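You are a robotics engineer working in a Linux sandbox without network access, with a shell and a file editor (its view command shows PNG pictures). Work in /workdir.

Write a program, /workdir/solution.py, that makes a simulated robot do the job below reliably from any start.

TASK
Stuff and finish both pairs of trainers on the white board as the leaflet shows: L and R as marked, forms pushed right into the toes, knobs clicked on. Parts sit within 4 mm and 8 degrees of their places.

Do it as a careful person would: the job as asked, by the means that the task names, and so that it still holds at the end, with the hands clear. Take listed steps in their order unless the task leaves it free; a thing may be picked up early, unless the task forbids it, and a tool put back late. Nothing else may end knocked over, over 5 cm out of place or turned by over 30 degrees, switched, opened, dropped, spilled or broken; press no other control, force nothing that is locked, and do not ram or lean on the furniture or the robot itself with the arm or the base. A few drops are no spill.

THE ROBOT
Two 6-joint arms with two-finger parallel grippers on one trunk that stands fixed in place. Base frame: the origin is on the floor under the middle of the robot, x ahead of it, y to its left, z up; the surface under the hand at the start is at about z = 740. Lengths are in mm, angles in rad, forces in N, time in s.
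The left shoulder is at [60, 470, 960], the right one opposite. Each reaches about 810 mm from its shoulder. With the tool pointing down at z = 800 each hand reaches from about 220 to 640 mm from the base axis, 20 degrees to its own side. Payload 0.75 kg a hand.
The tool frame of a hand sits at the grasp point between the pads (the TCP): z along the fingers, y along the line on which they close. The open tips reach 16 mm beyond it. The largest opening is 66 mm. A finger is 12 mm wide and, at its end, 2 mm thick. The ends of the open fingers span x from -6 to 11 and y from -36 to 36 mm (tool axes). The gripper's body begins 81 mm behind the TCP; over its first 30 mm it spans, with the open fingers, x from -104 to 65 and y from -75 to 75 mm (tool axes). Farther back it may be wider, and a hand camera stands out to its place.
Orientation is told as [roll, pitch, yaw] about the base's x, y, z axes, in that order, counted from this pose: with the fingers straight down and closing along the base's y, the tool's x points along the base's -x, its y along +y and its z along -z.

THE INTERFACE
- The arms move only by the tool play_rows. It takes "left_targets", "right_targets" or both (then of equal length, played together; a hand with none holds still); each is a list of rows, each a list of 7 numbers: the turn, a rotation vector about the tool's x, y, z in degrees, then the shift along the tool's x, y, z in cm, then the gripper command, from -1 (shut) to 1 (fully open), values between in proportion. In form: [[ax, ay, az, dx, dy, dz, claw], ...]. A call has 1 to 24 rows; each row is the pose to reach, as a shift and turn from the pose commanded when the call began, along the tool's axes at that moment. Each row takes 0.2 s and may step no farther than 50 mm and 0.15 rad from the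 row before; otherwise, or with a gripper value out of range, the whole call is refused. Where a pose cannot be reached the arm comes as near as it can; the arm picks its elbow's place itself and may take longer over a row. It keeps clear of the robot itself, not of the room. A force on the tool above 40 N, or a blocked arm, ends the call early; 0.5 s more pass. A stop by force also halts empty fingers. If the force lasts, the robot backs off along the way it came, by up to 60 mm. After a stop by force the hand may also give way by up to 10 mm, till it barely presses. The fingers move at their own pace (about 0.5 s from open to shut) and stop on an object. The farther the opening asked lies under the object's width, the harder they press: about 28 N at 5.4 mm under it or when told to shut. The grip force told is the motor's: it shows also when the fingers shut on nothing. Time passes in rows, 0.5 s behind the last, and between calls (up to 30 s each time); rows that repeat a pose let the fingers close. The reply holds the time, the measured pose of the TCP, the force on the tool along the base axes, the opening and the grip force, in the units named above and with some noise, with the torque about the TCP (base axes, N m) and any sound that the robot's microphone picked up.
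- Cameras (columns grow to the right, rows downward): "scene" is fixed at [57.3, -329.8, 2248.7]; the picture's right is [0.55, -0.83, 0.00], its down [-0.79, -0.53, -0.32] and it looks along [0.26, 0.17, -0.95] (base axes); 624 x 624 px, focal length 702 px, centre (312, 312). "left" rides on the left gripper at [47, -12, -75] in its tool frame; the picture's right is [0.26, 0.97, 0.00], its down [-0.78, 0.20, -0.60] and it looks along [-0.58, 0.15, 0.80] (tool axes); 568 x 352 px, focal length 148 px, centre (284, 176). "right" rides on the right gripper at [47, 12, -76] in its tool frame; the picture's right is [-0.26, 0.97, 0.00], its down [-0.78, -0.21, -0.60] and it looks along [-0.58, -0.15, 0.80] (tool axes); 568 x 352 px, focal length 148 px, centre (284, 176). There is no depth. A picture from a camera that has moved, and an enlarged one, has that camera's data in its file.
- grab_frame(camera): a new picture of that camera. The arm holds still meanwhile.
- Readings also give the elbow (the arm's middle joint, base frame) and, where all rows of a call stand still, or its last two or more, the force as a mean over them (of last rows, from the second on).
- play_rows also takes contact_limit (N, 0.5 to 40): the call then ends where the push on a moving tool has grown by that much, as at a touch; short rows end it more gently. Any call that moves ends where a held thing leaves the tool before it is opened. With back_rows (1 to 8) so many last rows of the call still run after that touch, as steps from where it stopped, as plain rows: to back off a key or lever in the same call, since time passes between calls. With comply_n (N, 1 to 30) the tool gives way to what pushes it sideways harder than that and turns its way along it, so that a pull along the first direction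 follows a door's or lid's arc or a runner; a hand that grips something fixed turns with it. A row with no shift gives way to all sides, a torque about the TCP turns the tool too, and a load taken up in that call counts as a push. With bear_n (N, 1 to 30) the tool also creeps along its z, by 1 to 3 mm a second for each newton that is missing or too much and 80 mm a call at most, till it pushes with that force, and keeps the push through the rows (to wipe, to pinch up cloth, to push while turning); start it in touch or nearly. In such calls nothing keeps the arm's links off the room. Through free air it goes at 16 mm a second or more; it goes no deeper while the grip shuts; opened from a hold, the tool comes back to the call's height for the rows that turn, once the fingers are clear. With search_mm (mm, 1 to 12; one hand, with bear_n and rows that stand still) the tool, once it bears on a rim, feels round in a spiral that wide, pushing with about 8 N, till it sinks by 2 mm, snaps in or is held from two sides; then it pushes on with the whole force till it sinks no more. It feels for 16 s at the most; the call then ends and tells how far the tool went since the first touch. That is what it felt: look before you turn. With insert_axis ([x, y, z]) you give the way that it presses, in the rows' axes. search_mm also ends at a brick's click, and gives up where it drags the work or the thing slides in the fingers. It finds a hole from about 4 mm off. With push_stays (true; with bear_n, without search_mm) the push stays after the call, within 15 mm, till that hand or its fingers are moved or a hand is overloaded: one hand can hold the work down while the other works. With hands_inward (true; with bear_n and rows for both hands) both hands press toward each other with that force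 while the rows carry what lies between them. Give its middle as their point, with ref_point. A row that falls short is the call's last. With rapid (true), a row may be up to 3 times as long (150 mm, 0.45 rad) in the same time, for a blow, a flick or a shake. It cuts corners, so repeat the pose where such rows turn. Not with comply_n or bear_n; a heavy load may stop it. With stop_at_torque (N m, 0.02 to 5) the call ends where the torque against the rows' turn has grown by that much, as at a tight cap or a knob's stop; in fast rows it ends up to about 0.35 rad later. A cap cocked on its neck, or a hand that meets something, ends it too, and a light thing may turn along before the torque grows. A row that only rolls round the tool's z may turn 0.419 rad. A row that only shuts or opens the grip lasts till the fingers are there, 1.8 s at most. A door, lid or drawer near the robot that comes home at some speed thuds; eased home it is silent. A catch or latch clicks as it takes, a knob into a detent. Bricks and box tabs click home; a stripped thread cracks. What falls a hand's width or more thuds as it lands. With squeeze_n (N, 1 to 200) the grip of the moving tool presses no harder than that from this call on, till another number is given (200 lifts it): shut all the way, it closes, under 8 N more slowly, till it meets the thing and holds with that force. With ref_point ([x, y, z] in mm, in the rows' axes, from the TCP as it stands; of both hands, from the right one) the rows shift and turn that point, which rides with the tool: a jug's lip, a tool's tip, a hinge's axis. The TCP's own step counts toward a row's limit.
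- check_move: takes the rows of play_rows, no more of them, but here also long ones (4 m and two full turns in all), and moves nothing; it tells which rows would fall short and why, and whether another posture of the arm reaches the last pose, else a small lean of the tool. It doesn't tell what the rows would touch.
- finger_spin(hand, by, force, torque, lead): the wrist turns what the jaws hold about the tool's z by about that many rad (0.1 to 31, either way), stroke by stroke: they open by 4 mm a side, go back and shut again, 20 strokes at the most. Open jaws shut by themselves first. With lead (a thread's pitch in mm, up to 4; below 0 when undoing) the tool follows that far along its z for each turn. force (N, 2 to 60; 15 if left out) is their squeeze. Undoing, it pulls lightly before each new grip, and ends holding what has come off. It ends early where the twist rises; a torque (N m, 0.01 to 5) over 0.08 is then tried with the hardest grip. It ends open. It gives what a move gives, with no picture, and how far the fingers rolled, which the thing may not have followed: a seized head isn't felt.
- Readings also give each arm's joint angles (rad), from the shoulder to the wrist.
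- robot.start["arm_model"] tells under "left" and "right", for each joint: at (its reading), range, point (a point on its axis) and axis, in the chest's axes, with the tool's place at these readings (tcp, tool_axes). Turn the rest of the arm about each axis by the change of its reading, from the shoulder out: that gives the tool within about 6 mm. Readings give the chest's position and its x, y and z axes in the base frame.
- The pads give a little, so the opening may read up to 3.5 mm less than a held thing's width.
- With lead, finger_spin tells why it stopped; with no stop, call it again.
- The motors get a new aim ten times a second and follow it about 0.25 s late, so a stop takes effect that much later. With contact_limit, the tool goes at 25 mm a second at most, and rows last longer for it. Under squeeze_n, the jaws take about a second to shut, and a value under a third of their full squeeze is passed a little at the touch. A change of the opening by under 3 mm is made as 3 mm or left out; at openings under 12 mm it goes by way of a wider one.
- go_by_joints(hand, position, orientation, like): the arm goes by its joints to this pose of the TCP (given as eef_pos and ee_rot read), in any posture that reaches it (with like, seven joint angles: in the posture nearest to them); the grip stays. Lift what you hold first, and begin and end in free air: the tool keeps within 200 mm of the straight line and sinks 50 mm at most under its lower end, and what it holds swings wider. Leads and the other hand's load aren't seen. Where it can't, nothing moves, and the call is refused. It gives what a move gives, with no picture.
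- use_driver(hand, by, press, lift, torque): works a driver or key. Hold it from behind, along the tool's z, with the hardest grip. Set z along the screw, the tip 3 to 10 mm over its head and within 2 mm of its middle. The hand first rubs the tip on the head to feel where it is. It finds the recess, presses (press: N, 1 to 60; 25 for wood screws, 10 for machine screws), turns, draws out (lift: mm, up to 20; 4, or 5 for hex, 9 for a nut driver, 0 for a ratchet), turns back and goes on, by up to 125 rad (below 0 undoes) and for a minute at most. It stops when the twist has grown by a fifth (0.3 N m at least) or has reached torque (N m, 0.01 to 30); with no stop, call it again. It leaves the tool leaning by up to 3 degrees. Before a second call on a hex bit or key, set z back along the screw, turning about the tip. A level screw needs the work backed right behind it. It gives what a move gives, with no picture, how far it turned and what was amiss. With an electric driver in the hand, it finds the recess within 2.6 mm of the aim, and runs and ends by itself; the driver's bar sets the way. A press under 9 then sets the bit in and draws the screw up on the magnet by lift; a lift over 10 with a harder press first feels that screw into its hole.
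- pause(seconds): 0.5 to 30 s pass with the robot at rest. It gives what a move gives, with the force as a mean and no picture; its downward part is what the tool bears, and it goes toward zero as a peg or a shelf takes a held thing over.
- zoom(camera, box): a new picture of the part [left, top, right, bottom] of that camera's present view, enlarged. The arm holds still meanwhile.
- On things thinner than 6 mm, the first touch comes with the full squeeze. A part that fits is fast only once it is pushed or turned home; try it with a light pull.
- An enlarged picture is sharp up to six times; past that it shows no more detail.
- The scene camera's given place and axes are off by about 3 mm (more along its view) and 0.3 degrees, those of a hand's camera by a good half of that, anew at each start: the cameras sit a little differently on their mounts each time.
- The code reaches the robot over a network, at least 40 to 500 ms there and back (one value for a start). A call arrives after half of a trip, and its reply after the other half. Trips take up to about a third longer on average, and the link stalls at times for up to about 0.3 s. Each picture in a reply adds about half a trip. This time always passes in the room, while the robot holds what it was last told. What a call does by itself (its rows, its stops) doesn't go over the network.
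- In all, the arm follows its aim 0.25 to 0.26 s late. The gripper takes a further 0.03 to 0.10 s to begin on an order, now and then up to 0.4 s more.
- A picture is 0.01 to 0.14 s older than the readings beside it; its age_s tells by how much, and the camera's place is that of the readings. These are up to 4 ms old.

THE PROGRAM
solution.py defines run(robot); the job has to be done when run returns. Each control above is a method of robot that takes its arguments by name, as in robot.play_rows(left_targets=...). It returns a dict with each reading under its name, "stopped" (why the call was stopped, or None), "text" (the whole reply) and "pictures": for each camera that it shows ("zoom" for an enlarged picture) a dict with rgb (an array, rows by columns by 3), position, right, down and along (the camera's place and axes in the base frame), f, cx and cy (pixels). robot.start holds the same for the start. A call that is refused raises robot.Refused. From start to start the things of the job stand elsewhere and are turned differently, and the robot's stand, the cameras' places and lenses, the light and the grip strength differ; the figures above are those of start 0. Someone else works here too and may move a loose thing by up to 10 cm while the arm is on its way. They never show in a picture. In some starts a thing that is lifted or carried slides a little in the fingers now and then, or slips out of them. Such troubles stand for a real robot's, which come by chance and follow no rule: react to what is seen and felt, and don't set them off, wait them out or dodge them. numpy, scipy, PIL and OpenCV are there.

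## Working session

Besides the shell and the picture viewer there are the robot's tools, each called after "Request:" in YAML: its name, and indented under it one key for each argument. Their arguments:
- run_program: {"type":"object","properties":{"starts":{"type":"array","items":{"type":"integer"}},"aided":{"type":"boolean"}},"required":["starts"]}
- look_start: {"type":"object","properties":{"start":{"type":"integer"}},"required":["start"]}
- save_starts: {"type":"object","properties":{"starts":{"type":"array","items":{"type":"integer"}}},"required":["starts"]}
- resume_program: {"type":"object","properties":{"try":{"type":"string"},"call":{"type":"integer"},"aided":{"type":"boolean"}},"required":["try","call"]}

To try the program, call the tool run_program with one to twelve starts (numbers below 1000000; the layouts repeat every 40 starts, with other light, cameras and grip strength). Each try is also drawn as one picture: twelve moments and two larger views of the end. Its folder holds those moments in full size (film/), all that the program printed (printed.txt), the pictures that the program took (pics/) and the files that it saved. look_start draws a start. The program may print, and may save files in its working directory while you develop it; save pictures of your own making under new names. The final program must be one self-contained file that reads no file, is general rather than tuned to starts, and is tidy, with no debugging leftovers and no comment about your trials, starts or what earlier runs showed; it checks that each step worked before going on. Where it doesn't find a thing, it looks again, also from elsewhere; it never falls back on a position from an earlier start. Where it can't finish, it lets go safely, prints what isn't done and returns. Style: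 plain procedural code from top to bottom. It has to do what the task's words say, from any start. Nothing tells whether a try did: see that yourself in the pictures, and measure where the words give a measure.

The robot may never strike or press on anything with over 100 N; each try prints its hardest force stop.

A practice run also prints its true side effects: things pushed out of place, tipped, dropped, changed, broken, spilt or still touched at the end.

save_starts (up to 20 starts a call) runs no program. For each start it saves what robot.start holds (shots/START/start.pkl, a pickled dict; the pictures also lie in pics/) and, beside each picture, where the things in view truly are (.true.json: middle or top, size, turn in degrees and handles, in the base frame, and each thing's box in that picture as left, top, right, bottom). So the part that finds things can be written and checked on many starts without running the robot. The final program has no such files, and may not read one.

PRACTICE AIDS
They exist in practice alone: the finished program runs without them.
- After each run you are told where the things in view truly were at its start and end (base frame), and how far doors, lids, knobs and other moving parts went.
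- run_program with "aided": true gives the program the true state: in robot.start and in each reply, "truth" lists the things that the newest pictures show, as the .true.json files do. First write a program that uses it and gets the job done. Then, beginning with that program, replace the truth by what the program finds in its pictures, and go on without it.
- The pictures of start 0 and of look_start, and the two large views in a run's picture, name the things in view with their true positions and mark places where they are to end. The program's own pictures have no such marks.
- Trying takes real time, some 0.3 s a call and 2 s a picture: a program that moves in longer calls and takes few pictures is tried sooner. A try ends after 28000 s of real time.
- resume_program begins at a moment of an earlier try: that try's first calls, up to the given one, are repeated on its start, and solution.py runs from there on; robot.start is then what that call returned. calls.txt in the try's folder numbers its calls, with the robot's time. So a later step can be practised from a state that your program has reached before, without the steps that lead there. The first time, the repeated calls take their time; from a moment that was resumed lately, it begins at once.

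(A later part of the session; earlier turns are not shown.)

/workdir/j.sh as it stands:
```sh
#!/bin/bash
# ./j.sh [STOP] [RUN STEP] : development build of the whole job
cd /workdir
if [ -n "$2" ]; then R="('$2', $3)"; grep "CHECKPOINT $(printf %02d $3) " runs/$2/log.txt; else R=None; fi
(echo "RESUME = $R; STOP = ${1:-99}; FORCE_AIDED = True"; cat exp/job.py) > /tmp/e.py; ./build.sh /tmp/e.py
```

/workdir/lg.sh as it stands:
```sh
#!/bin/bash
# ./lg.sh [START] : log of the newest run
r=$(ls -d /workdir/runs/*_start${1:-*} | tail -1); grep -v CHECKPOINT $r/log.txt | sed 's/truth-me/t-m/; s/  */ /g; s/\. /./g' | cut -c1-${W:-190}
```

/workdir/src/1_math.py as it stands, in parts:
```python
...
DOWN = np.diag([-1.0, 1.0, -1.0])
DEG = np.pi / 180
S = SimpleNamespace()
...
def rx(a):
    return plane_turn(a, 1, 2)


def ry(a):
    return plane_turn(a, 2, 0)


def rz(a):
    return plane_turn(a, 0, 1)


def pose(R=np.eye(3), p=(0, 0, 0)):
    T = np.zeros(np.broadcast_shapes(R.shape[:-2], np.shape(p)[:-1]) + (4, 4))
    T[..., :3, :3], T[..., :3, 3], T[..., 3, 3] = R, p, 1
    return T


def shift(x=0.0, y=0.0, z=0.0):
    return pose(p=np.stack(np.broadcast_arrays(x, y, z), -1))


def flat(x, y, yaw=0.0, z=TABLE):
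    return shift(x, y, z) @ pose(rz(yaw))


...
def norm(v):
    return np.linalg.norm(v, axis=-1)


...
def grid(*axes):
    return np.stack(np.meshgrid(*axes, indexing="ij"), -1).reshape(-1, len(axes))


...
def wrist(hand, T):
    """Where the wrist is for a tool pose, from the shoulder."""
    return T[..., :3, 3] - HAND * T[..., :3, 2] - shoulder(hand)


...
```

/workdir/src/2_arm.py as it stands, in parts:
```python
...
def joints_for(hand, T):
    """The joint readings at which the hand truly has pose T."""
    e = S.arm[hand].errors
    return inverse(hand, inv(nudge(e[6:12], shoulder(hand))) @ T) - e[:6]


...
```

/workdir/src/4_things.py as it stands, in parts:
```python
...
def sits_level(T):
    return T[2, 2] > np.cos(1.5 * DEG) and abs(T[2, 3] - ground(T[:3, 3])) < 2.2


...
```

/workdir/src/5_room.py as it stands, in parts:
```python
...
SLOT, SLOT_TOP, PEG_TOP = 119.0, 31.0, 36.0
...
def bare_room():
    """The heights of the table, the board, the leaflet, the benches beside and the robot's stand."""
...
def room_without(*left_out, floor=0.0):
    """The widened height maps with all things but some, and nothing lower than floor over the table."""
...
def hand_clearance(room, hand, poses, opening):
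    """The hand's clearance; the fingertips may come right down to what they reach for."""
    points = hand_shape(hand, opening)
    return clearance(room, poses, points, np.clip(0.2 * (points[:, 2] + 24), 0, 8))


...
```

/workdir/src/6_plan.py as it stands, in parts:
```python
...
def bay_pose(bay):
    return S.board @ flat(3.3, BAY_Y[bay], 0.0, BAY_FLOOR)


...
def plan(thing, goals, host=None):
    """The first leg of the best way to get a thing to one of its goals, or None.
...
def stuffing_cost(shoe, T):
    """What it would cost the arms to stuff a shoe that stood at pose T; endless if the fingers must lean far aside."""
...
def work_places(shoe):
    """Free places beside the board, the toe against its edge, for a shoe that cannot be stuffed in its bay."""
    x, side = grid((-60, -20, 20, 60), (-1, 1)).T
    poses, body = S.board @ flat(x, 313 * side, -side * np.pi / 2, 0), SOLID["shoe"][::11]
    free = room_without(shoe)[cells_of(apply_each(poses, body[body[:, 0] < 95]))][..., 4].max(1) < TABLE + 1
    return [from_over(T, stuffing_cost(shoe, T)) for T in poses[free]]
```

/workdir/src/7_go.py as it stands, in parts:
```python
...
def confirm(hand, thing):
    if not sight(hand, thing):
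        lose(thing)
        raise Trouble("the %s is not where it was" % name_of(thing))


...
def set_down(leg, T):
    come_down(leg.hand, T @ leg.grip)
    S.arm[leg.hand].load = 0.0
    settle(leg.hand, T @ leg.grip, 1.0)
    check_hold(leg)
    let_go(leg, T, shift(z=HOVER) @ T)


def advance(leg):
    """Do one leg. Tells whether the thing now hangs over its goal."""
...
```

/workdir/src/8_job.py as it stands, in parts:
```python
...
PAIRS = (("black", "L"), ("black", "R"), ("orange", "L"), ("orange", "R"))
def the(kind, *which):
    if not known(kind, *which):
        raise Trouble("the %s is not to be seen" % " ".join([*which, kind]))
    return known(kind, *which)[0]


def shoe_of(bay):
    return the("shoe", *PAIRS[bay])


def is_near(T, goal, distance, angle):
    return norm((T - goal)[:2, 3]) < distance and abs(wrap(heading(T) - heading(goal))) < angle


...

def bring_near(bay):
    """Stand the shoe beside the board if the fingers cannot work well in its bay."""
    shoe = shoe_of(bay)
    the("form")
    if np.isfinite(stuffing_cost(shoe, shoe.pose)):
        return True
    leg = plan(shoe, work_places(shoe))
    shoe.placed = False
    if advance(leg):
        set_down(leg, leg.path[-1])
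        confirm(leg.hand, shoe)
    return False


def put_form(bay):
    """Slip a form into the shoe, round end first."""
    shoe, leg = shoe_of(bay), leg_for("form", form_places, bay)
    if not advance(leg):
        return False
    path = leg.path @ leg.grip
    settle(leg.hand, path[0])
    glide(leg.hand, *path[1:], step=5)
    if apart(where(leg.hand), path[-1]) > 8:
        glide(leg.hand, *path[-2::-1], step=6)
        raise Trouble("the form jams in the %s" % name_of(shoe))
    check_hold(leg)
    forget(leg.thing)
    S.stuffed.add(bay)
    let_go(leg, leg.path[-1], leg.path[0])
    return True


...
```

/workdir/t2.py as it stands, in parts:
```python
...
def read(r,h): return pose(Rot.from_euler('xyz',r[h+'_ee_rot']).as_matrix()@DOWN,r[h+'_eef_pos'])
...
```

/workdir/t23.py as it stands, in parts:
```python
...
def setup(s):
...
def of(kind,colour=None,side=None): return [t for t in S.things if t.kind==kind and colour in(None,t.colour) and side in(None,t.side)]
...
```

```bash
cd /workdir && python3 - <<'EOF'
p='src/8_job.py'; s=open(p).read()
a=s.index("def bring_near"); b=s.index("def put_form")
s=s[:a]+'''def bring_near(bay):
    """Stand the shoe beside the board if it cannot be stuffed in its bay."""
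    shoe, _ = shoe_of(bay), the("form")
    if shoe.placed and np.isfinite(stuffing_cost(shoe, shoe.pose)):
        return True
    shoe.placed = False
    leg = plan(shoe, work_places(shoe))
    if not advance(leg):
        return False
    set_down(leg, leg.path[-1])
    confirm(leg.hand, shoe)
    return sits_level(shoe.pose) and is_near(shoe.pose, leg.path[-1], 8, 8 * DEG)


'''+s[b:]
open(p,'w').write(s)
EOF
cat > t43.py <<'EOF'
exec(open('/workdir/t23.py').read().split("if __name__")[0])
def finish(s):
    setup(s)
    for i,(c,d) in enumerate(PAIRS):
        sh=of('shoe',c,d)[0]; sh.pose=bay_pose(i); sh.knob=True
    S.things=[t for t in S.things if t.kind not in('form','knob','ring')]
G=grid((45,50,55,60,65,70),(0,8,14,19,24,28),(0,7,13,18,24,30),(0,3),(0,4),(4,8))
for By in (23,12,0):
    finish(16); S.board=flat(587,By); S.room=bare_room()
    for i,(c,d) in enumerate(PAIRS): of('shoe',c,d)[0].pose=bay_pose(i)
    card=of('card')[0]; room=room_without(card); hand='left'; rows=[]
    for lean,skew,tip,back,yaw,depth in G:
        lean_,skew_,tip_=lean*DEG,-skew*DEG,-tip*DEG
        best=None
        for sk in (skew_,-skew_):
            g=pose(ry(-lean_)@rx(sk)@DOWN,(0,0,70))@shift(-2,0,25*abs(np.sin(sk))-12)
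            corner=25.
            T=S.board@shift(SLOT,0.98*corner,SLOT_TOP-depth)@pose(rz(-yaw*DEG)@rx(tip_)@ry(-back*DEG))@shift(y=-corner)
            H=T@g; r=norm(wrist(hand,H)); r2=norm(wrist(hand,shift(z=depth+8)@H))
            if best is None or r<best[0]: best=(max(r,r2),H)
        r,H=best
        if r<603:
            q=joints_for(hand,H); gap=hand_clearance(room,hand,H,60)
            rows.append((lean,skew,tip,back,yaw,depth,r,gap,q[4],q[3]))
    rows=np.array(rows); ok=rows[(rows[:,7]>2)&(rows[:,8]>0.22)]
    print('By',By,len(rows),len(ok))
    sev=(ok[:,1]/19)**2+(ok[:,2]/18)**2+0.3*ok[:,3]/3+0.3*ok[:,4]/4+0.1*(ok[:,5]==4)
    for r in ok[np.argsort(sev)][:8]: print('  ',np.round(r,1))
EOF
(python3 t43.py > w/o2.txt 2>&1 &); ./j.sh 26; sleep 20; cat w/o2.txt
```

```text
1914 solution.py
By 23 1162 160
   [ 55.    8.   13.    3.    0.    8.  602.3   2.6   0.5  -0.7]
   [ 60.    8.   13.    0.    4.    8.  598.3   2.4   0.4  -0.8]
   [ 55.   14.   13.    0.    0.    8.  601.2   4.2   0.4  -0.5]
   [ 60.   14.    7.    0.    4.    4.  601.8   3.    0.4  -0.6]
   [ 60.    8.   13.    0.    4.    4.  598.2   5.6   0.4  -0.8]
   [ 55.    8.   13.    3.    0.    4.  602.1   6.6   0.5  -0.7]
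   [ 55.   14.   13.    0.    0.    4.  601.    6.    0.4  -0.5]
   [ 60.   14.   13.    0.    0.    4.  596.    2.8   0.3  -0.9]
By 12 980 98
   [ 60.   14.   13.    0.    0.    4.  602.7   2.8   0.4  -0.7]
   [ 60.    8.   18.    0.    0.    4.  601.    2.9   0.4  -0.9]
   [ 60.   14.   13.    0.    4.    4.  599.3   3.    0.3  -0.6]
   [ 55.   14.   13.    3.    0.    4.  601.6   4.6   0.4  -0.7]
   [ 55.    8.   18.    0.    4.    8.  602.3   6.3   0.4  -0.4]
   [ 60.    8.   18.    0.    4.    8.  597.2   2.3   0.3  -0.8]
   [ 55.   14.   18.    0.    0.    8.  599.    5.    0.3  -0.5]
   [ 55.    8.   18.    3.    0.    4.  599.7   4.9   0.4  -0.8]
By 0 730 33
   [ 60.   14.   18.    0.    0.    4.  601.9   2.4   0.3  -0.8]
   [ 55.   14.   18.    3.    0.    4.  600.5   2.5   0.3  -0.7]
   [ 55.    8.   24.    0.    0.    8.  601.8   5.    0.4  -0.6]
   [ 60.    8.   24.    0.    0.    4.  598.3   2.5   0.3  -1. ]
   [ 55.    8.   24.    0.    0.    4.  601.7   7.5   0.4  -0.6]
   [ 55.   19.   18.    0.    0.    4.  602.5   2.4   0.3  -0.2]
   [ 55.   19.   13.    3.    4.    4.  602.7   2.5   0.3  -0.2]
   [ 55.   14.   18.    3.    4.    4.  598.    2.5   0.2  -0.5]
```

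```bash
cd /workdir && sed -i 's/S.things=\[\]; S.room/S.things=[]; S.stuffed=set(); S.room/' t42.py && python3 t42.py 2>&1 | cut -c1-150
```

```text
2 -174,-384,0@-91 [('black ring', '-128,-334,0@52'), ('orange ring', '-174,-384,0@-91'), ('card', '-164,-86,5@104')]
  left pick reach 0 clear 0 best -99.0 | goal reach 240 clear 0 best 0.0 | both 0
  right pick reach 180 clear 171 best 15.0 | goal reach 240 clear 0 best 0.0 | both 0
17 -151,-85,0@-21 [('black ring', '-209,-77,0@-81'), ('orange ring', '-151,-85,0@-21'), ('card', '-186,-146,5@83')]
  left pick reach 113 clear 28 best 9.7 | goal reach 216 clear 0 best -4.1 | both 0
  right pick reach 138 clear 23 best 9.7 | goal reach 240 clear 0 best 0.0 | both 0
3 [587. -30.] -174,-164,5@85
  left pick reach 0 clear 0 best -99.0 | goal reach 0 clear 0 best -99.0 | both 0
  right pick reach 59 clear 50 best 20.0 | goal reach 0 clear 0 best -99.0 | both 0
6 [587.  15.] -186,-160,5@90
  left pick reach 14 clear 14 best 20.0 | goal reach 0 clear 0 best -99.0 | both 0
  right pick reach 56 clear 55 best 20.0 | goal reach 0 clear 0 best -99.0 | both 0
14 [587.  23.] -169,-175,5@90
  left pick reach 11 clear 11 best 15.0 | goal reach 0 clear 0 best -99.0 | both 0
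  right pick reach 56 clear 51 best 20.0 | goal reach 0 clear 0 best -99.0 | both 0
16 [587.  12.] -180,-126,5@73
  left pick reach 17 clear 15 best 20.0 | goal reach 0 clear 0 best -99.0 | both 0
  right pick reach 36 clear 34 best 20.0 | goal reach 0 clear 0 best -99.0 | both 0
12 [587.  65.] -173,-139,5@114
  left pick reach 28 clear 21 best 20.0 | goal reach 24 clear 24 best 13.9 | both 4
  right pick reach 50 clear 27 best 20.0 | goal reach 0 clear 0 best -99.0 | both 0
18 [587. -42.] -161,-144,5@87
  left pick reach 0 clear 0 best -99.0 | goal reach 0 clear 0 best -99.0 | both 0
  right pick reach 58 clear 38 best 10.0 | goal reach 6 clear 4 best 6.8 | both 2
```

Request:
run_program:
  starts: [0,1,2,3,5,6,10,12,13,18]
  aided: true

```text
start 0: the program ran to its end; ended at 793 s after 515 calls; force stops 0; side effects: none; picture: runs/056_start0/film.png
truly, at the start (base frame, mm): small black trainer middle [519.0, -297.0, 787.0], turned -91.0 degrees; small shoe form middle [325.0, 401.0, 756.0], turned 115.0 degrees; small black trainer middle [537.0, 396.0, 787.0], turned -108.0 degrees; small shoe form middle [346.0, 266.0, 756.0], turned -178.0 degrees; small orange trainer middle [518.0, 232.0, 787.0], turned -83.0 degrees; small shoe form middle [343.0, -305.0, 756.0], turned -3.0 degrees; small orange trainer middle [615.0, -448.0, 787.0], turned 75.0 degrees; small shoe form middle [412.0, -503.0, 756.0], turned -51.0 degrees; black size ring middle [330.0, -93.0, 747.0], turned 17.0 degrees; orange size ring middle [291.0, -39.0, 747.0], turned -9.0 degrees; yellow lot card middle [306.0, -212.0, 782.0], turned -7.0 degrees; lacing knob middle [340.0, 165.0, 746.0], turned -17.0 degrees; lacing knob middle [315.0, 103.0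, 746.0], turned -178.0 degrees; lacing knob middle [274.0, 27.0, 746.0], turned -160.0 degrees; lacing knob middle [344.0, -41.0, 746.0], turned 88.0 degrees; small orange left trainer tongue middle [520.0, 233.0, 805.0], turned to 0.0 degrees (shut -40.0, open 75.0)
truly, at the end (base frame, mm): small black trainer middle [488.0, 115.0, 795.0], turned -89.0 degrees; small shoe form middle [534.0, 12.0, 783.0], turned -92.0 degrees; small black trainer middle [488.0, 14.0, 795.0], turned -91.0 degrees; small shoe form middle [536.0, 114.0, 783.0], turned -93.0 degrees; small orange trainer middle [490.0, -86.0, 795.0], turned -90.0 degrees; small shoe form middle [538.0, -183.0, 783.0], turned -87.0 degrees; small orange trainer middle [490.0, -184.0, 795.0], turned -91.0 degrees; black size ring middle [330.0, -93.0, 747.0], turned 17.0 degrees; orange size ring middle [291.0, -39.0, 747.0], turned -9.0 degrees; yellow lot card middle [306.0, -212.0, 782.0], turned -7.0 degrees; lacing knob middle [340.0, 165.0, 746.0], turned -17.0 degrees; lacing knob middle [315.0, 103.0, 746.0], turned -178.0 degrees; lacing knob middle [274.0, 27.0, 746.0], turned -160.0 degrees; lacing knob middle [344.0, -41.0, 746.0], turned 88.0 degrees
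truly, parts that move: small orange left trainer tongue turns from -40 (shut) to 75 (open) degrees: 0 at the start, -0.2 to 52.5 on the way, 1.7 at the end; small black left trainer tongue turns from -40 (shut) to 75 (open) degrees: 0 at the start, -0.3 to 54.5 on the way, 2 at the end; small black right trainer tongue turns from -40 (shut) to 75 (open) degrees: 0 at the start, -0.1 to 51.2 on the way, 1.3 at the end; small orange right trainer tongue turns from -40 (shut) to 75 (open) degrees: 0 at the start, -0.3 to 54 on the way, 1.9 at the end

start 1: the program ran to its end; ended at 857 s after 479 calls; force stops 0; side effects: none; picture: runs/056_start1/film.png
truly, at the start (base frame, mm): small black trainer middle [491.0, -329.0, 787.0], turned -92.0 degrees; small shoe form middle [285.0, 421.0, 756.0], turned -172.0 degrees; small black trainer middle [460.0, 386.0, 787.0], turned -85.0 degrees; small shoe form middle [289.0, 219.0, 756.0], turned 11.0 degrees; small orange trainer middle [469.0, 241.0, 787.0], turned -85.0 degrees; small shoe form middle [315.0, -292.0, 756.0], turned 7.0 degrees; small orange trainer middle [576.0, -501.0, 787.0], turned 61.0 degrees; small shoe form middle [293.0, -433.0, 756.0], turned 121.0 degrees; black size ring middle [229.0, -149.0, 747.0], turned -90.0 degrees; orange size ring middle [225.0, -286.0, 747.0], turned 106.0 degrees; yellow lot card middle [268.0, -203.0, 782.0], turned 0.0 degrees; lacing knob middle [258.0, 135.0, 746.0], turned -90.0 degrees; lacing knob middle [244.0, 63.0, 746.0], turned 14.0 degrees; lacing knob middle [271.0, -43.0, 746.0], turned 27.0 degrees; lacing knob middle [235.0, -103.0, 746.0], turned 8.0 degrees; card stand middle [268.0, -203.0, 749.0], turned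 0.0 degrees
truly, at the end (base frame, mm): small black trainer middle [441.0, 114.0, 795.0], turned -90.0 degrees; small shoe form middle [489.0, 114.0, 783.0], turned -94.0 degrees; small black trainer middle [441.0, 16.0, 795.0], turned -90.0 degrees; small shoe form middle [488.0, 15.0, 783.0], turned -92.0 degrees; small orange trainer middle [439.0, -85.0, 795.0], turned -91.0 degrees; small shoe form middle [486.0, -85.0, 783.0], turned -90.0 degrees; small orange trainer middle [440.0, -185.0, 795.0], turned -90.0 degrees; small shoe form middle [488.0, -184.0, 783.0], turned -86.0 degrees; black size ring middle [229.0, -149.0, 747.0], turned -90.0 degrees; orange size ring middle [225.0, -286.0, 747.0], turned 106.0 degrees; yellow lot card middle [268.0, -203.0, 782.0], turned 0.0 degrees; lacing knob middle [258.0, 135.0, 746.0], turned -90.0 degrees; lacing knob middle [244.0, 63.0, 746.0], turned 14.0 degrees; lacing knob middle [271.0, -43.0, 746.0], turned 27.0 degrees; lacing knob middle [235.0, -103.0, 746.0], turned 8.0 degrees
truly, parts that move: small black left trainer tongue turns from -40 (shut) to 75 (open) degrees: 0 at the start, -0.3 to 53.6 on the way, 1.8 at the end; small orange left trainer tongue turns from -40 (shut) to 75 (open) degrees: 0 at the start, -0.3 to 53.6 on the way, 1.7 at the end; small black right trainer tongue turns from -40 (shut) to 75 (open) degrees: 0 at the start, -1.2 to 53.7 on the way, -1.2 at the end; small orange right trainer tongue turns from -40 (shut) to 75 (open) degrees: 0 at the start, -0.5 to 53.8 on the way, 1.8 at the end

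start 2: the program ran to its end; ended at 852 s after 549 calls; force stops 0; side effects: none; picture: runs/056_start2/film.png
truly, at the start (base frame, mm): small black trainer middle [509.0, -208.0, 787.0], turned -92.0 degrees; small shoe form middle [492.0, 503.0, 756.0], turned 122.0 degrees; small black trainer middle [622.0, 539.0, 787.0], turned -8.0 degrees; small shoe form middle [324.0, 370.0, 756.0], turned 177.0 degrees; small orange trainer middle [488.0, 319.0, 787.0], turned -90.0 degrees; small shoe form middle [337.0, -174.0, 756.0], turned 6.0 degrees; small orange trainer middle [562.0, -351.0, 787.0], turned -102.0 degrees; small shoe form middle [347.0, -405.0, 756.0], turned 152.0 degrees; black size ring middle [359.0, -266.0, 747.0], turned -38.0 degrees; orange size ring middle [313.0, -316.0, 747.0], turned 179.0 degrees; yellow lot card middle [323.0, -18.0, 782.0], turned 14.0 degrees; lacing knob middle [334.0, 132.0, 746.0], turned -63.0 degrees; lacing knob middle [318.0, 261.0, 746.0], turned -125.0 degrees; lacing knob middle [282.0, 179.0, 746.0], turned -114.0 degrees; lacing knob middle [276.0, 72.0, 746.0], turned -84.0 degrees; small black left trainer tongue middle [511.0, -208.0, 805.0], turned to 0.0 degrees (shut -40.0, open 75.0)
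truly, at the end (base frame, mm): small black trainer middle [490.0, 215.0, 795.0], turned -91.0 degrees; small shoe form middle [535.0, 114.0, 783.0], turned -90.0 degrees; small black trainer middle [489.0, 116.0, 795.0], turned -90.0 degrees; small shoe form middle [538.0, 213.0, 783.0], turned -93.0 degrees; small orange trainer middle [490.0, 15.0, 795.0], turned -90.0 degrees; small shoe form middle [537.0, -82.0, 783.0], turned -90.0 degrees; small orange trainer middle [490.0, -85.0, 795.0], turned -92.0 degrees; small shoe form middle [537.0, 14.0, 783.0], turned -86.0 degrees; black size ring middle [359.0, -266.0, 747.0], turned -38.0 degrees; orange size ring middle [313.0, -316.0, 747.0], turned 179.0 degrees; yellow lot card middle [323.0, -18.0, 782.0], turned 14.0 degrees; lacing knob middle [334.0, 132.0, 746.0], turned -63.0 degrees; lacing knob middle [318.0, 261.0, 746.0], turned -125.0 degrees; lacing knob middle [282.0, 179.0, 746.0], turned -114.0 degrees; lacing knob middle [276.0, 72.0, 746.0], turned -84.0 degrees
truly, parts that move: small black left trainer tongue turns from -40 (shut) to 75 (open) degrees: 0 at the start, -0.3 to 53.9 on the way, 1.9 at the end; small orange left trainer tongue turns from -40 (shut) to 75 (open) degrees: 0 at the start, -0.7 to 39.1 on the way, 1.5 at the end; small black right trainer tongue turns from -40 (shut) to 75 (open) degrees: 0 at the start, -0.3 to 54.1 on the way, 1.7 at the end; small orange right trainer tongue turns from -40 (shut) to 75 (open) degrees: 0 at the start, -3 to 52.6 on the way, 1.3 at the end
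Trouble: the left arm was stopped: stopped in row 5 (left hand): the held thing left the tool; the commanded pose is now the measured one

start 3: the program ran to its end; ended at 641 s after 411 calls; force stops 0; side effects: none; picture: runs/056_start3/film.png
truly, at the start (base frame, mm): small black trainer middle [591.0, -303.0, 787.0], turned -63.0 degrees; small shoe form middle [494.0, 424.0, 756.0], turned 129.0 degrees; small black trainer middle [725.0, 436.0, 787.0], turned 48.0 degrees; small shoe form middle [472.0, 287.0, 756.0], turned -153.0 degrees; small orange trainer middle [657.0, 233.0, 787.0], turned 79.0 degrees; small shoe form middle [407.0, -296.0, 756.0], turned 19.0 degrees; small orange trainer middle [675.0, -515.0, 787.0], turned 101.0 degrees; small shoe form middle [410.0, -450.0, 756.0], turned 4.0 degrees; black size ring middle [423.0, -135.0, 747.0], turned -43.0 degrees; orange size ring middle [386.0, -80.0, 747.0], turned -86.0 degrees; yellow lot card middle [413.0, -195.0, 782.0], turned -5.0 degrees; lacing knob middle [422.0, 150.0, 746.0], turned -76.0 degrees; lacing knob middle [440.0, 64.0, 746.0], turned -53.0 degrees; lacing knob middle [379.0, 20.0, 746.0], turned 79.0 degrees; lacing knob middle [431.0, -21.0, 746.0], turned -30.0 degrees; small black left trainer tongue middle [592.0, -302.0, 805.0], turned to 0.0 degrees (shut -40.0, open 75.0)
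truly, at the end (base frame, mm): small black trainer middle [591.0, 116.0, 795.0], turned -89.0 degrees; small shoe form middle [494.0, 424.0, 756.0], turned 129.0 degrees; small black trainer middle [571.0, 33.0, 805.0], turned -92.0 degrees; small shoe form middle [472.0, 287.0, 756.0], turned -153.0 degrees; small orange trainer middle [567.0, -78.0, 803.0], turned 55.0 degrees; small shoe form middle [407.0, -296.0, 756.0], turned 19.0 degrees; small orange trainer middle [675.0, -515.0, 787.0], turned 101.0 degrees; small shoe form middle [410.0, -450.0, 756.0], turned 4.0 degrees; black size ring middle [423.0, -135.0, 747.0], turned -43.0 degrees; orange size ring middle [386.0, -80.0, 747.0], turned -86.0 degrees; yellow lot card middle [413.0, -195.0, 782.0], turned -5.0 degrees; lacing knob middle [422.0, 150.0, 746.0], turned -76.0 degrees; lacing knob middle [440.0, 64.0, 746.0], turned -53.0 degrees; lacing knob middle [379.0, 20.0, 746.0], turned 79.0 degrees; lacing knob middle [431.0, -21.0, 746.0], turned -30.0 degrees
truly, parts that move: small black left trainer tongue turns from -40 (shut) to 75 (open) degrees: 0 at the start, -0.5 to 0.3 on the way, -0.5 at the end; small orange left trainer tongue turns from -40 (shut) to 75 (open) degrees: 0 at the start, -0.1 to 0.4 on the way, 0.4 at the end; small black right trainer tongue turns from -40 (shut) to 75 (open) degrees: 0 at the start, -1 to 2.8 on the way, -0.4 at the end; small orange right trainer tongue turns from -40 (shut) to 75 (open) degrees: 0 at the start, 0 to 0 on the way, 0 at the end
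Trouble: the orange L shoe is not where it was
Trouble: the black R shoe is not where it was
Trouble: the black R shoe is not to be seen
Trouble: the black R shoe is not to be seen
Trouble: the black R shoe is not to be seen
Trouble: the black R shoe is not to be seen
FAILED at 3 the black R trainer in its bay

start 5: the program ran to its end; ended at 1641 s after 932 calls; force stops 0; side effects: none; picture: runs/056_start5/film.png
truly, at the start (base frame, mm): small black trainer middle [595.0, -205.0, 787.0], turned -94.0 degrees; small shoe form middle [388.0, 520.0, 756.0], turned 73.0 degrees; small black trainer middle [555.0, 537.0, 787.0], turned -160.0 degrees; small shoe form middle [351.0, 362.0, 756.0], turned -8.0 degrees; small orange trainer middle [598.0, 357.0, 787.0], turned -88.0 degrees; small shoe form middle [390.0, -206.0, 756.0], turned 9.0 degrees; small orange trainer middle [526.0, -325.0, 787.0], turned -88.0 degrees; small shoe form middle [401.0, -468.0, 756.0], turned 161.0 degrees; black size ring middle [310.0, -232.0, 747.0], turned 147.0 degrees; orange size ring middle [366.0, 19.0, 747.0], turned -58.0 degrees; yellow lot card middle [351.0, -101.0, 782.0], turned 5.0 degrees; lacing knob middle [376.0, 238.0, 746.0], turned 94.0 degrees; lacing knob middle [337.0, 184.0, 746.0], turned -103.0 degrees; lacing knob middle [335.0, 135.0, 746.0], turned -5.0 degrees; lacing knob middle [395.0, 102.0, 746.0], turned 97.0 degrees; card stand middle [351.0, -101.0, 749.0], turned 5.0 degrees
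truly, at the end (base frame, mm): small black trainer middle [540.0, 214.0, 795.0], turned -90.0 degrees; small shoe form middle [586.0, 113.0, 783.0], turned -91.0 degrees; small black trainer middle [540.0, 114.0, 795.0], turned -90.0 degrees; small shoe form middle [588.0, 213.0, 783.0], turned -92.0 degrees; small orange trainer middle [541.0, 15.0, 795.0], turned -90.0 degrees; small shoe form middle [588.0, -85.0, 783.0], turned -97.0 degrees; small orange trainer middle [545.0, -83.0, 795.0], turned -94.0 degrees; black size ring middle [310.0, -232.0, 747.0], turned 147.0 degrees; orange size ring middle [366.0, 19.0, 747.0], turned -58.0 degrees; yellow lot card middle [351.0, -101.0, 782.0], turned 5.0 degrees; lacing knob middle [376.0, 238.0, 746.0], turned 94.0 degrees; lacing knob middle [337.0, 184.0, 746.0], turned -103.0 degrees; lacing knob middle [335.0, 135.0, 746.0], turned -5.0 degrees; lacing knob middle [395.0, 102.0, 746.0], turned 97.0 degrees
truly, parts that move: small orange left trainer tongue turns from -40 (shut) to 75 (open) degrees: 0 at the start, -0.7 to 63.8 on the way, 0.8 at the end; small black left trainer tongue turns from -40 (shut) to 75 (open) degrees: 0 at the start, -4.6 to 54 on the way, 1.8 at the end; small black right trainer tongue turns from -40 (shut) to 75 (open) degrees: 0 at the start, -0.3 to 53.7 on the way, 1.8 at the end; small orange right trainer tongue turns from -40 (shut) to 75 (open) degrees: 0 at the start, -1.4 to 54.8 on the way, 2.5 at the end
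Trouble: the left arm was stopped: stopped in row 4 (left hand): the held thing left the tool; the commanded pose is now the measured one
Trouble: something keeps the hand from the orange R shoe
Trouble: the form does not move in the orange R shoe
Trouble: the form does not move in the orange R shoe
FAILED at 24 a form in the toe of the orange R trainer

start 6: the program ran to its end; ended at 720 s after 416 calls; force stops 0; side effects: none; picture: runs/056_start6/film.png
truly, at the start (base frame, mm): small black trainer middle [584.0, -252.0, 787.0], turned -90.0 degrees; small shoe form middle [455.0, 475.0, 756.0], turned -19.0 degrees; small black trainer middle [639.0, 444.0, 787.0], turned -107.0 degrees; small shoe form middle [420.0, 271.0, 756.0], turned 177.0 degrees; small orange trainer middle [586.0, 282.0, 787.0], turned -93.0 degrees; small shoe form middle [409.0, -289.0, 756.0], turned 1.0 degrees; small orange trainer middle [609.0, -479.0, 787.0], turned -120.0 degrees; small shoe form middle [422.0, -424.0, 756.0], turned -20.0 degrees; black size ring middle [398.0, -86.0, 747.0], turned 142.0 degrees; orange size ring middle [433.0, -30.0, 747.0], turned -113.0 degrees; yellow lot card middle [401.0, -145.0, 782.0], turned 0.0 degrees; lacing knob middle [412.0, 177.0, 746.0], turned -155.0 degrees; lacing knob middle [402.0, 128.0, 746.0], turned -93.0 degrees; lacing knob middle [429.0, 73.0, 746.0], turned -141.0 degrees; lacing knob middle [404.0, 23.0, 746.0], turned -97.0 degrees; card stand middle [401.0, -145.0, 749.0], turned 0.0 degrees
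truly, at the end (base frame, mm): small black trainer middle [588.0, 165.0, 795.0], turned -90.0 degrees; small shoe form middle [455.0, 475.0, 756.0], turned -19.0 degrees; small black trainer middle [570.0, 78.0, 815.0], turned -100.0 degrees; small shoe form middle [420.0, 271.0, 756.0], turned 177.0 degrees; small orange trainer middle [545.0, -45.0, 803.0], turned 21.0 degrees; small shoe form middle [409.0, -289.0, 756.0], turned 1.0 degrees; small orange trainer middle [609.0, -479.0, 787.0], turned -120.0 degrees; small shoe form middle [422.0, -424.0, 756.0], turned -20.0 degrees; black size ring middle [398.0, -86.0, 747.0], turned 142.0 degrees; orange size ring middle [433.0, -30.0, 747.0], turned -113.0 degrees; yellow lot card middle [401.0, -145.0, 782.0], turned 0.0 degrees; lacing knob middle [412.0, 177.0, 746.0], turned -155.0 degrees; lacing knob middle [402.0, 128.0, 746.0], turned -93.0 degrees; lacing knob middle [429.0, 73.0, 746.0], turned -141.0 degrees; lacing knob middle [404.0, 23.0, 746.0], turned -97.0 degrees
truly, parts that move: small orange left trainer tongue turns from -40 (shut) to 75 (open) degrees: 0 at the start, -0.7 to 0 on the way, -0.1 at the end; small black left trainer tongue turns from -40 (shut) to 75 (open) degrees: 0 at the start, 0 to 20.2 on the way, 0.9 at the end; small black right trainer tongue turns from -40 (shut) to 75 (open) degrees: 0 at the start, -14 to 0.3 on the way, -0.3 at the end; small orange right trainer tongue turns from -40 (shut) to 75 (open) degrees: 0 at the start, 0 to 0 on the way, 0 at the end
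Trouble: the black R shoe is not where it was
Trouble: the black R shoe is not to be seen
Trouble: the black R shoe is not to be seen
Trouble: the black R shoe is not to be seen
Trouble: the black R shoe is not to be seen
FAILED at 3 the black R trainer in its bay

start 10: the program ran to its end; ended at 1058 s after 626 calls; force stops 0; side effects: none; picture: runs/056_start10/film.png
truly, at the start (base frame, mm): small black trainer middle [513.0, -194.0, 787.0], turned -89.0 degrees; small shoe form middle [369.0, 603.0, 756.0], turned -40.0 degrees; small black trainer middle [583.0, 594.0, 787.0], turned 62.0 degrees; small shoe form middle [329.0, 383.0, 756.0], turned 173.0 degrees; small orange trainer middle [520.0, 395.0, 787.0], turned -103.0 degrees; small shoe form middle [325.0, -134.0, 756.0], turned 22.0 degrees; small orange trainer middle [533.0, -375.0, 787.0], turned 175.0 degrees; small shoe form middle [330.0, -287.0, 756.0], turned -27.0 degrees; black size ring middle [335.0, 59.0, 747.0], turned 122.0 degrees; orange size ring middle [263.0, 281.0, 747.0], turned 103.0 degrees; yellow lot card middle [320.0, -37.0, 782.0], turned -6.0 degrees; lacing knob middle [329.0, 297.0, 746.0], turned -91.0 degrees; lacing knob middle [338.0, 237.0, 746.0], turned -109.0 degrees; lacing knob middle [320.0, 180.0, 746.0], turned 158.0 degrees; lacing knob middle [307.0, 111.0, 746.0], turned -101.0 degrees; small black left trainer tongue middle [515.0, -193.0, 805.0], turned to 0.0 degrees (shut -40.0, open 75.0)
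truly, at the end (base frame, mm): small black trainer middle [489.0, 264.0, 795.0], turned -89.0 degrees; small shoe form middle [536.0, 165.0, 783.0], turned -91.0 degrees; small black trainer middle [489.0, 166.0, 795.0], turned -90.0 degrees; small shoe form middle [538.0, 263.0, 783.0], turned -91.0 degrees; small orange trainer middle [489.0, 66.0, 795.0], turned -89.0 degrees; small shoe form middle [537.0, 65.0, 783.0], turned -90.0 degrees; small orange trainer middle [498.0, -31.0, 795.0], turned -93.0 degrees; small shoe form middle [543.0, -31.0, 783.0], turned -90.0 degrees; black size ring middle [335.0, 59.0, 747.0], turned 122.0 degrees; orange size ring middle [263.0, 281.0, 747.0], turned 103.0 degrees; yellow lot card middle [320.0, -37.0, 782.0], turned -6.0 degrees; lacing knob middle [329.0, 297.0, 746.0], turned -91.0 degrees; lacing knob middle [338.0, 237.0, 746.0], turned -109.0 degrees; lacing knob middle [320.0, 180.0, 746.0], turned 158.0 degrees; lacing knob middle [307.0, 111.0, 746.0], turned -101.0 degrees; white wax crayon middle [451.0, -843.0, 747.0], turned -90.0 degrees
truly, parts that move: small black left trainer tongue turns from -40 (shut) to 75 (open) degrees: 0 at the start, -3.4 to 54.4 on the way, 2 at the end; small orange left trainer tongue turns from -40 (shut) to 75 (open) degrees: 0 at the start, -7.6 to 53.9 on the way, -0.9 at the end; small black right trainer tongue turns from -40 (shut) to 75 (open) degrees: 0 at the start, -0.3 to 54.2 on the way, 1.9 at the end; small orange right trainer tongue turns from -40 (shut) to 75 (open) degrees: 0 at the start, -0.2 to 52.9 on the way, 2.5 at the end
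Trouble: the form is not where it was
FAILED at 24 a form in the toe of the orange R trainer

start 12: the program ran to its end; ended at 986 s after 635 calls; force stops 0; side effects: none; picture: runs/056_start12/film.png
truly, at the start (base frame, mm): small black trainer middle [624.0, -252.0, 787.0], turned 73.0 degrees; small shoe form middle [473.0, 474.0, 756.0], turned -6.0 degrees; small black trainer middle [673.0, 539.0, 787.0], turned 171.0 degrees; small shoe form middle [485.0, 340.0, 756.0], turned 164.0 degrees; small orange trainer middle [691.0, 354.0, 787.0], turned -91.0 degrees; small shoe form middle [411.0, -201.0, 756.0], turned -8.0 degrees; small orange trainer middle [672.0, -402.0, 787.0], turned 85.0 degrees; small shoe form middle [426.0, -368.0, 756.0], turned -20.0 degrees; black size ring middle [396.0, -8.0, 747.0], turned 170.0 degrees; orange size ring middle [408.0, 47.0, 747.0], turned 18.0 degrees; yellow lot card middle [414.0, -74.0, 782.0], turned 24.0 degrees; lacing knob middle [413.0, 285.0, 746.0], turned -83.0 degrees; lacing knob middle [396.0, 181.0, 746.0], turned 112.0 degrees; lacing knob middle [383.0, 101.0, 746.0], turned -58.0 degrees; lacing knob middle [440.0, 105.0, 746.0], turned 22.0 degrees; card stand middle [414.0, -74.0, 749.0], turned 24.0 degrees
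truly, at the end (base frame, mm): small black trainer middle [591.0, 214.0, 795.0], turned -90.0 degrees; small black trainer middle [590.0, 115.0, 795.0], turned -89.0 degrees; small shoe form middle [639.0, 212.0, 783.0], turned -91.0 degrees; small orange trainer middle [589.0, 13.0, 795.0], turned -89.0 degrees; small shoe form middle [637.0, 12.0, 783.0], turned -91.0 degrees; small orange trainer middle [589.0, -83.0, 795.0], turned -91.0 degrees; small shoe form middle [636.0, -82.0, 783.0], turned -95.0 degrees; black size ring middle [396.0, -8.0, 747.0], turned 170.0 degrees; orange size ring middle [408.0, 47.0, 747.0], turned 18.0 degrees; yellow lot card middle [414.0, -74.0, 782.0], turned 24.0 degrees; lacing knob middle [413.0, 285.0, 746.0], turned -83.0 degrees; lacing knob middle [396.0, 181.0, 746.0], turned 112.0 degrees; lacing knob middle [383.0, 101.0, 746.0], turned -58.0 degrees; lacing knob middle [440.0, 105.0, 746.0], turned 22.0 degrees
truly, parts that move: small orange left trainer tongue turns from -40 (shut) to 75 (open) degrees: 0 at the start, -0.2 to 52.9 on the way, 1.2 at the end; small black left trainer tongue turns from -40 (shut) to 75 (open) degrees: 0 at the start, -0.2 to 53.6 on the way, 1.8 at the end; small black right trainer tongue turns from -40 (shut) to 75 (open) degrees: 0 at the start, -0.3 to 54 on the way, 0.9 at the end; small orange right trainer tongue turns from -40 (shut) to 75 (open) degrees: 0 at the start, -1.1 to 54.3 on the way, 1.4 at the end

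start 13: the program ran to its end; ended at 879 s after 548 calls; force stops 0; side effects: none; picture: runs/056_start13/film.png
truly, at the start (base frame, mm): small black trainer middle [564.0, -136.0, 787.0], turned -94.0 degrees; small shoe form middle [372.0, 548.0, 756.0], turned -29.0 degrees; small black trainer middle [601.0, 597.0, 787.0], turned -126.0 degrees; small shoe form middle [365.0, 394.0, 756.0], turned -85.0 degrees; small orange trainer middle [577.0, 393.0, 787.0], turned -105.0 degrees; small shoe form middle [386.0, -168.0, 756.0], turned -3.0 degrees; small orange trainer middle [618.0, -348.0, 787.0], turned 162.0 degrees; small shoe form middle [461.0, -306.0, 756.0], turned 52.0 degrees; black size ring middle [327.0, 24.0, 747.0], turned -58.0 degrees; orange size ring middle [344.0, 90.0, 747.0], turned 43.0 degrees; yellow lot card middle [366.0, -57.0, 782.0], turned 1.0 degrees; lacing knob middle [380.0, 315.0, 746.0], turned 23.0 degrees; lacing knob middle [364.0, 234.0, 746.0], turned 50.0 degrees; lacing knob middle [392.0, 150.0, 746.0], turned 110.0 degrees; lacing knob middle [375.0, 36.0, 746.0], turned -179.0 degrees; card stand middle [366.0, -57.0, 749.0], turned 1.0 degrees
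truly, at the end (base frame, mm): small black trainer middle [541.0, 263.0, 795.0], turned -89.0 degrees; small shoe form middle [588.0, 264.0, 783.0], turned -89.0 degrees; small black trainer middle [540.0, 165.0, 795.0], turned -90.0 degrees; small shoe form middle [586.0, 164.0, 783.0], turned -92.0 degrees; small orange trainer middle [541.0, 66.0, 795.0], turned -91.0 degrees; small shoe form middle [589.0, 62.0, 783.0], turned -90.0 degrees; small orange trainer middle [540.0, -36.0, 795.0], turned -90.0 degrees; small shoe form middle [586.0, -36.0, 783.0], turned -93.0 degrees; black size ring middle [327.0, 24.0, 747.0], turned -58.0 degrees; orange size ring middle [344.0, 90.0, 747.0], turned 43.0 degrees; yellow lot card middle [366.0, -57.0, 782.0], turned 1.0 degrees; lacing knob middle [380.0, 315.0, 746.0], turned 23.0 degrees; lacing knob middle [364.0, 234.0, 746.0], turned 50.0 degrees; lacing knob middle [392.0, 150.0, 746.0], turned 110.0 degrees; lacing knob middle [375.0, 36.0, 746.0], turned -179.0 degrees
truly, parts that move: small orange left trainer tongue turns from -40 (shut) to 75 (open) degrees: 0 at the start, 0 to 50.2 on the way, 1.7 at the end; small black left trainer tongue turns from -40 (shut) to 75 (open) degrees: 0 at the start, -0.3 to 54.2 on the way, 1.8 at the end; small black right trainer tongue turns from -40 (shut) to 75 (open) degrees: 0 at the start, -0.2 to 53.6 on the way, 1.7 at the end; small orange right trainer tongue turns from -40 (shut) to 75 (open) degrees: 0 at the start, 0 to 46.8 on the way, 1.7 at the end

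start 18: the program ran to its end; ended at 736 s after 430 calls; force stops 0; side effects: none; picture: runs/056_start18/film.png
truly, at the start (base frame, mm): small black trainer middle [605.0, -330.0, 787.0], turned -85.0 degrees; small shoe form middle [409.0, 402.0, 756.0], turned -6.0 degrees; small black trainer middle [617.0, 422.0, 787.0], turned 173.0 degrees; small shoe form middle [423.0, 249.0, 756.0], turned 176.0 degrees; small orange trainer middle [587.0, 236.0, 787.0], turned -97.0 degrees; small shoe form middle [409.0, -315.0, 756.0], turned 0.0 degrees; small orange trainer middle [602.0, -488.0, 787.0], turned 73.0 degrees; small shoe form middle [406.0, -453.0, 756.0], turned 49.0 degrees; black size ring middle [378.0, -123.0, 747.0], turned -177.0 degrees; orange size ring middle [434.0, -84.0, 747.0], turned -72.0 degrees; yellow lot card middle [426.0, -186.0, 782.0], turned -3.0 degrees; lacing knob middle [424.0, 149.0, 746.0], turned -121.0 degrees; lacing knob middle [442.0, 39.0, 746.0], turned -110.0 degrees; lacing knob middle [382.0, 77.0, 746.0], turned 136.0 degrees; lacing knob middle [388.0, 16.0, 746.0], turned -34.0 degrees; small orange left trainer tongue middle [589.0, 236.0, 805.0], turned to 0.0 degrees (shut -40.0, open 75.0)
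truly, at the end (base frame, mm): small black trainer middle [590.0, 116.0, 795.0], turned -90.0 degrees; small shoe form middle [409.0, 402.0, 756.0], turned -6.0 degrees; small black trainer middle [573.0, 31.0, 804.0], turned -92.0 degrees; small shoe form middle [423.0, 249.0, 756.0], turned 176.0 degrees; small orange trainer middle [567.0, -80.0, 803.0], turned 55.0 degrees; small shoe form middle [409.0, -315.0, 756.0], turned 0.0 degrees; small orange trainer middle [602.0, -488.0, 787.0], turned 73.0 degrees; small shoe form middle [406.0, -453.0, 756.0], turned 49.0 degrees; black size ring middle [378.0, -123.0, 747.0], turned -177.0 degrees; orange size ring middle [434.0, -84.0, 747.0], turned -72.0 degrees; yellow lot card middle [426.0, -186.0, 782.0], turned -3.0 degrees; lacing knob middle [424.0, 149.0, 746.0], turned -121.0 degrees; lacing knob middle [442.0, 39.0, 746.0], turned -110.0 degrees; lacing knob middle [382.0, 77.0, 746.0], turned 136.0 degrees; lacing knob middle [388.0, 16.0, 746.0], turned -34.0 degrees
truly, parts that move: small orange left trainer tongue turns from -40 (shut) to 75 (open) degrees: 0 at the start, 0 to 0.3 on the way, 0.3 at the end; small black left trainer tongue turns from -40 (shut) to 75 (open) degrees: 0 at the start, -0.8 to 2.6 on the way, 2.6 at the end; small black right trainer tongue turns from -40 (shut) to 75 (open) degrees: 0 at the start, -0.1 to 0.6 on the way, -0.1 at the end; small orange right trainer tongue turns from -40 (shut) to 75 (open) degrees: 0 at the start, 0 to 0 on the way, 0 at the end
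Trouble: the black R shoe is not where it was
Trouble: the black R shoe is not to be seen
Trouble: the black R shoe is not to be seen
Trouble: the black R shoe is not to be seen
Trouble: the black R shoe is not to be seen
FAILED at 3 the black R trainer in its bay
```

```bash
cd /workdir; grep -H RESULT runs/056_start*/log.txt | sed 's/runs.056_start//; s/.log.txt//; s/RESULT//; s/shoe ([^)]*)//; s/  */ /g' | awk '{printf "%s | ", $0; if (NR%2==0) print ""}'; echo; ./lg.sh 18 | sed -n '4,40p' | cut -c1-230
```

```text
0:[229] 0 left tilt 0 form [48. -2.2 35. ] yaw -4 tilt 0 | 0:[331] 1 left tilt 0 form [47. 0.1 35. ] yaw -2 tilt 0 | 
0:[415] 2 right tilt 0 form [46. 1.1 35. ] yaw 1 tilt 0 | 0:[497] 3 right tilt 0 form [48. 2.2 35. ] yaw 3 tilt 0 | 
1:[192] 0 left tilt 0 form [48. -2.2 35. ] yaw -2 tilt 0 | 1:[290] 1 left tilt 0 form [47. -0.3 35. ] yaw -2 tilt 0 | 
1:[378] 2 right tilt 0 form [47. 0.1 35. ] yaw 1 tilt 0 | 1:[464] 3 right tilt 0 form [48. 2.2 35. ] yaw 3 tilt 0 | 
10:[204] 0 left tilt 0 form [48. -2.2 35. ] yaw -2 tilt 0 | 10:[285] 1 left tilt 0 form [46. -0.1 35. ] yaw -2 tilt 0 | 
10:[395] 2 left tilt 0 form [48. -2.2 35. ] yaw 0 tilt 0 | 12:[311] 0 left tilt 0 form [47.9 -3.2 35. ] yaw -1 tilt 0 | 
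12:[396] 1 left tilt 0 form [46. -0.3 35. ] yaw -1 tilt 0 | 12:[523] 2 right tilt 0 form [48.1 -2.6 35. ] yaw -2 tilt 0 | 
12:[610] 3 right tilt 0 form [48. 1.5 35. ] yaw -5 tilt 0 | 13:[236] 0 left tilt 0 form [47.1 0.7 35. ] yaw 1 tilt 0 | 
13:[323] 1 left tilt 0 form [47. 0.5 35. ] yaw -1 tilt 0 | 13:[433] 2 left tilt 0 form [47.9 -3.2 35. ] yaw 2 tilt 0 | 
13:[524] 3 right tilt 0 form [47. 1.2 35. ] yaw -3 tilt 0 | 2:[270] 0 left tilt 1 form [48. -2.4 37. ] yaw -2 tilt 1 | 
2:[345] 1 left tilt 1 form [47. -1.1 37. ] yaw -1 tilt 1 | 2:[434] 2 left tilt 0 form [47. -2.3 35. ] yaw 4 tilt 0 | 
2:[522] 3 right tilt 5 form [47.9 3.9 38. ] yaw 2 tilt 5 | 5:[286] 0 left tilt 0 form [49. -2.4 35. ] yaw -2 tilt 0 | 
5:[368] 1 left tilt 0 form [47. -1.3 35. ] yaw -1 tilt 0 | 5:[477] 2 right tilt 0 form [49. -3. 35.] yaw -1 tilt 0 | 

[46] survey True (-585.1 41.9 -740.0 @-0.1) off [-1.8 -6.13 0.]
[46] STEP 1 seat_shoe (0,) cpu 6
[46] leg black L shoe cost 8.5 [('r', 218, '(-35.0 50.0 16.0 @90.0)'), ('l', 197, '(3.3 150.0 8.0 @0.0)')]
[48] sight black L shoe True 111/142 (17.9 -295.9 0.0 @5.3) moved [-0.6 -0.8] t-m [-0.3 0.7 -0.] yaw -0.4 tilt 0/0
[59] held width 18.5 q [ 0.83 0.98 0.74 -0.07 0.65 0.05] t-m [-0.8 -0.2 -0.7] yaw -0.9 tilt 1/0
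[66] let go dp [-0.3 0.6 0.4] dr [-0.1 0.1 0.1] 18.5
[68] leg black L shoe cost 3.7 [('l', 197, '(3.3 150.0 8.0 @0.0)')]
[73] sight black L shoe True 118/140 (-36.3 50.3 15.6 @88.9) moved [-1.3 0.3] t-m [-0.-0.5 0.4] yaw 0.1 tilt 0/0
[83] held width 20.2 q [ 0.42 1.0.68 0.57 1.05 -1.13] t-m [0.6 0.1 1.5] yaw 0.3 tilt 1/0
[90] let go dp [0.6 0.7 0.1] dr [ 0.1 -0.2 -0.2] 20.2
[92] leg black L shoe cost 3.2 [('l', 225, '(3.3 150.0 8.0 @0.0)')]
[94] sight black L shoe True 101/129 (3.5 151.9 8.0 @0.2) moved [0.1 1.9] t-m [-0.2 -1.1 0.] yaw -0.3 tilt 0/0
[94] STEP 2 pass_ahead () cpu 7
[94] leg orange L shoe cost 11.8 [('l', 3, '(10.0 300.0 0.0 @180.0)'), ('l', 137, '(-35.0 -50.0 16.0 @120.0)'), ('r', 194, '(10.0 -300.0 0.0 @30.0)')]
[96] sight orange L shoe True 109/146 (0.3 271.3 -0.0 @-6.7) moved [0.6 0.7] t-m [ 0.2 -0.4 0.] yaw -0.4 tilt 0/0
[106] held width 18.5 q [ 0.38 0.9 0.76 0.04 1.66 -2.8 ] t-m [0.8 0.5 0.2] yaw 0.6 tilt 0/0
[111] let go dp [-0.3 -0.2 0.1] dr [0.2 0.1 0.6] 18.5
[113] leg orange L shoe cost 8.7 [('l', 137, '(-35.0 -50.0 16.0 @120.0)'), ('r', 194, '(10.0 -300.0 0.0 @30.0)')]
[116] sight orange L shoe True 102/131 (9.5 301.0 0.0 @-178.9) moved [-0.5 1.] t-m [ 0.-0.2 -0.] yaw -0.2 tilt 0/0
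[126] held width 18.5 q [ 0.86 0.92 0.82 -0.09 0.71 0.04] t-m [ 0.1.1 -0.3] yaw -0.0 tilt 2/0
[131] let go dp [-0.1 -0.3 -0.2] dr [-0.1 0.1 -0.] 18.5
[133] STEP 3 seat_shoe (1,) cpu 9
[133] leg black R shoe cost 7.1 [('l', 3, '(10.0 450.0 0.0 @0.0)'), ('l', 218, '(3.3 50.0 8.0 @0.0)')]
[135] sight black R shoe True 107/146 (29.6 457.2 -0.0 @-96.5) moved [ 0.5 -0.1] t-m [ 1.1 -0.4 0.] yaw -0.6 tilt 0/0
[142] held width 18.5 q [ 0.12 0.73 1.07 -0.06 1.12 0.09] t-m [1.2 0.1 0.5] yaw -0.0 tilt 0/0
[148] let go dp [0.5 0.2 0.8] dr [ 0.-0.-0.1] 18.5
[150] leg black R shoe cost 4.1 [('l', 218, '(3.3 50.0 8.0 @0.0)')]
[152] sight black R shoe True 97/114 (12.8 450.0 -0.0 @-0.2) moved [ 2.8 -0.] t-m [ 0.9 -0.1 0.] yaw 0.1 tilt 0/0
[163] held width 18.5 q [ 0.66 1.02 0.7 0.13 0.62 -0.24] t-m [-0.9 1.9 0.4] yaw -1.8 tilt 3/0
[169] let go dp [ 1.2 -0.5 10.4] dr [-0.4 -1.9 -0.5] 18.8
[171] leg black R shoe cost 4.4 [('l', 218, '(3.3 50.0 8.0 @0.0)')]
[173] sight black R shoe False 38/93 (3.3 50.0 8.0 @0.0) moved [0.0.] t-m [-17.2 15.9 9.] yaw -2.1 tilt 10/0
[173] Trouble: the black R shoe is not where it was
[173] RECOVER
[183] lookout [555.16 -41.05 740.] False
[186] lookout [ 415.73 -431.25 740.] True
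[190] lookout [414.59 348.75 740.] True
```

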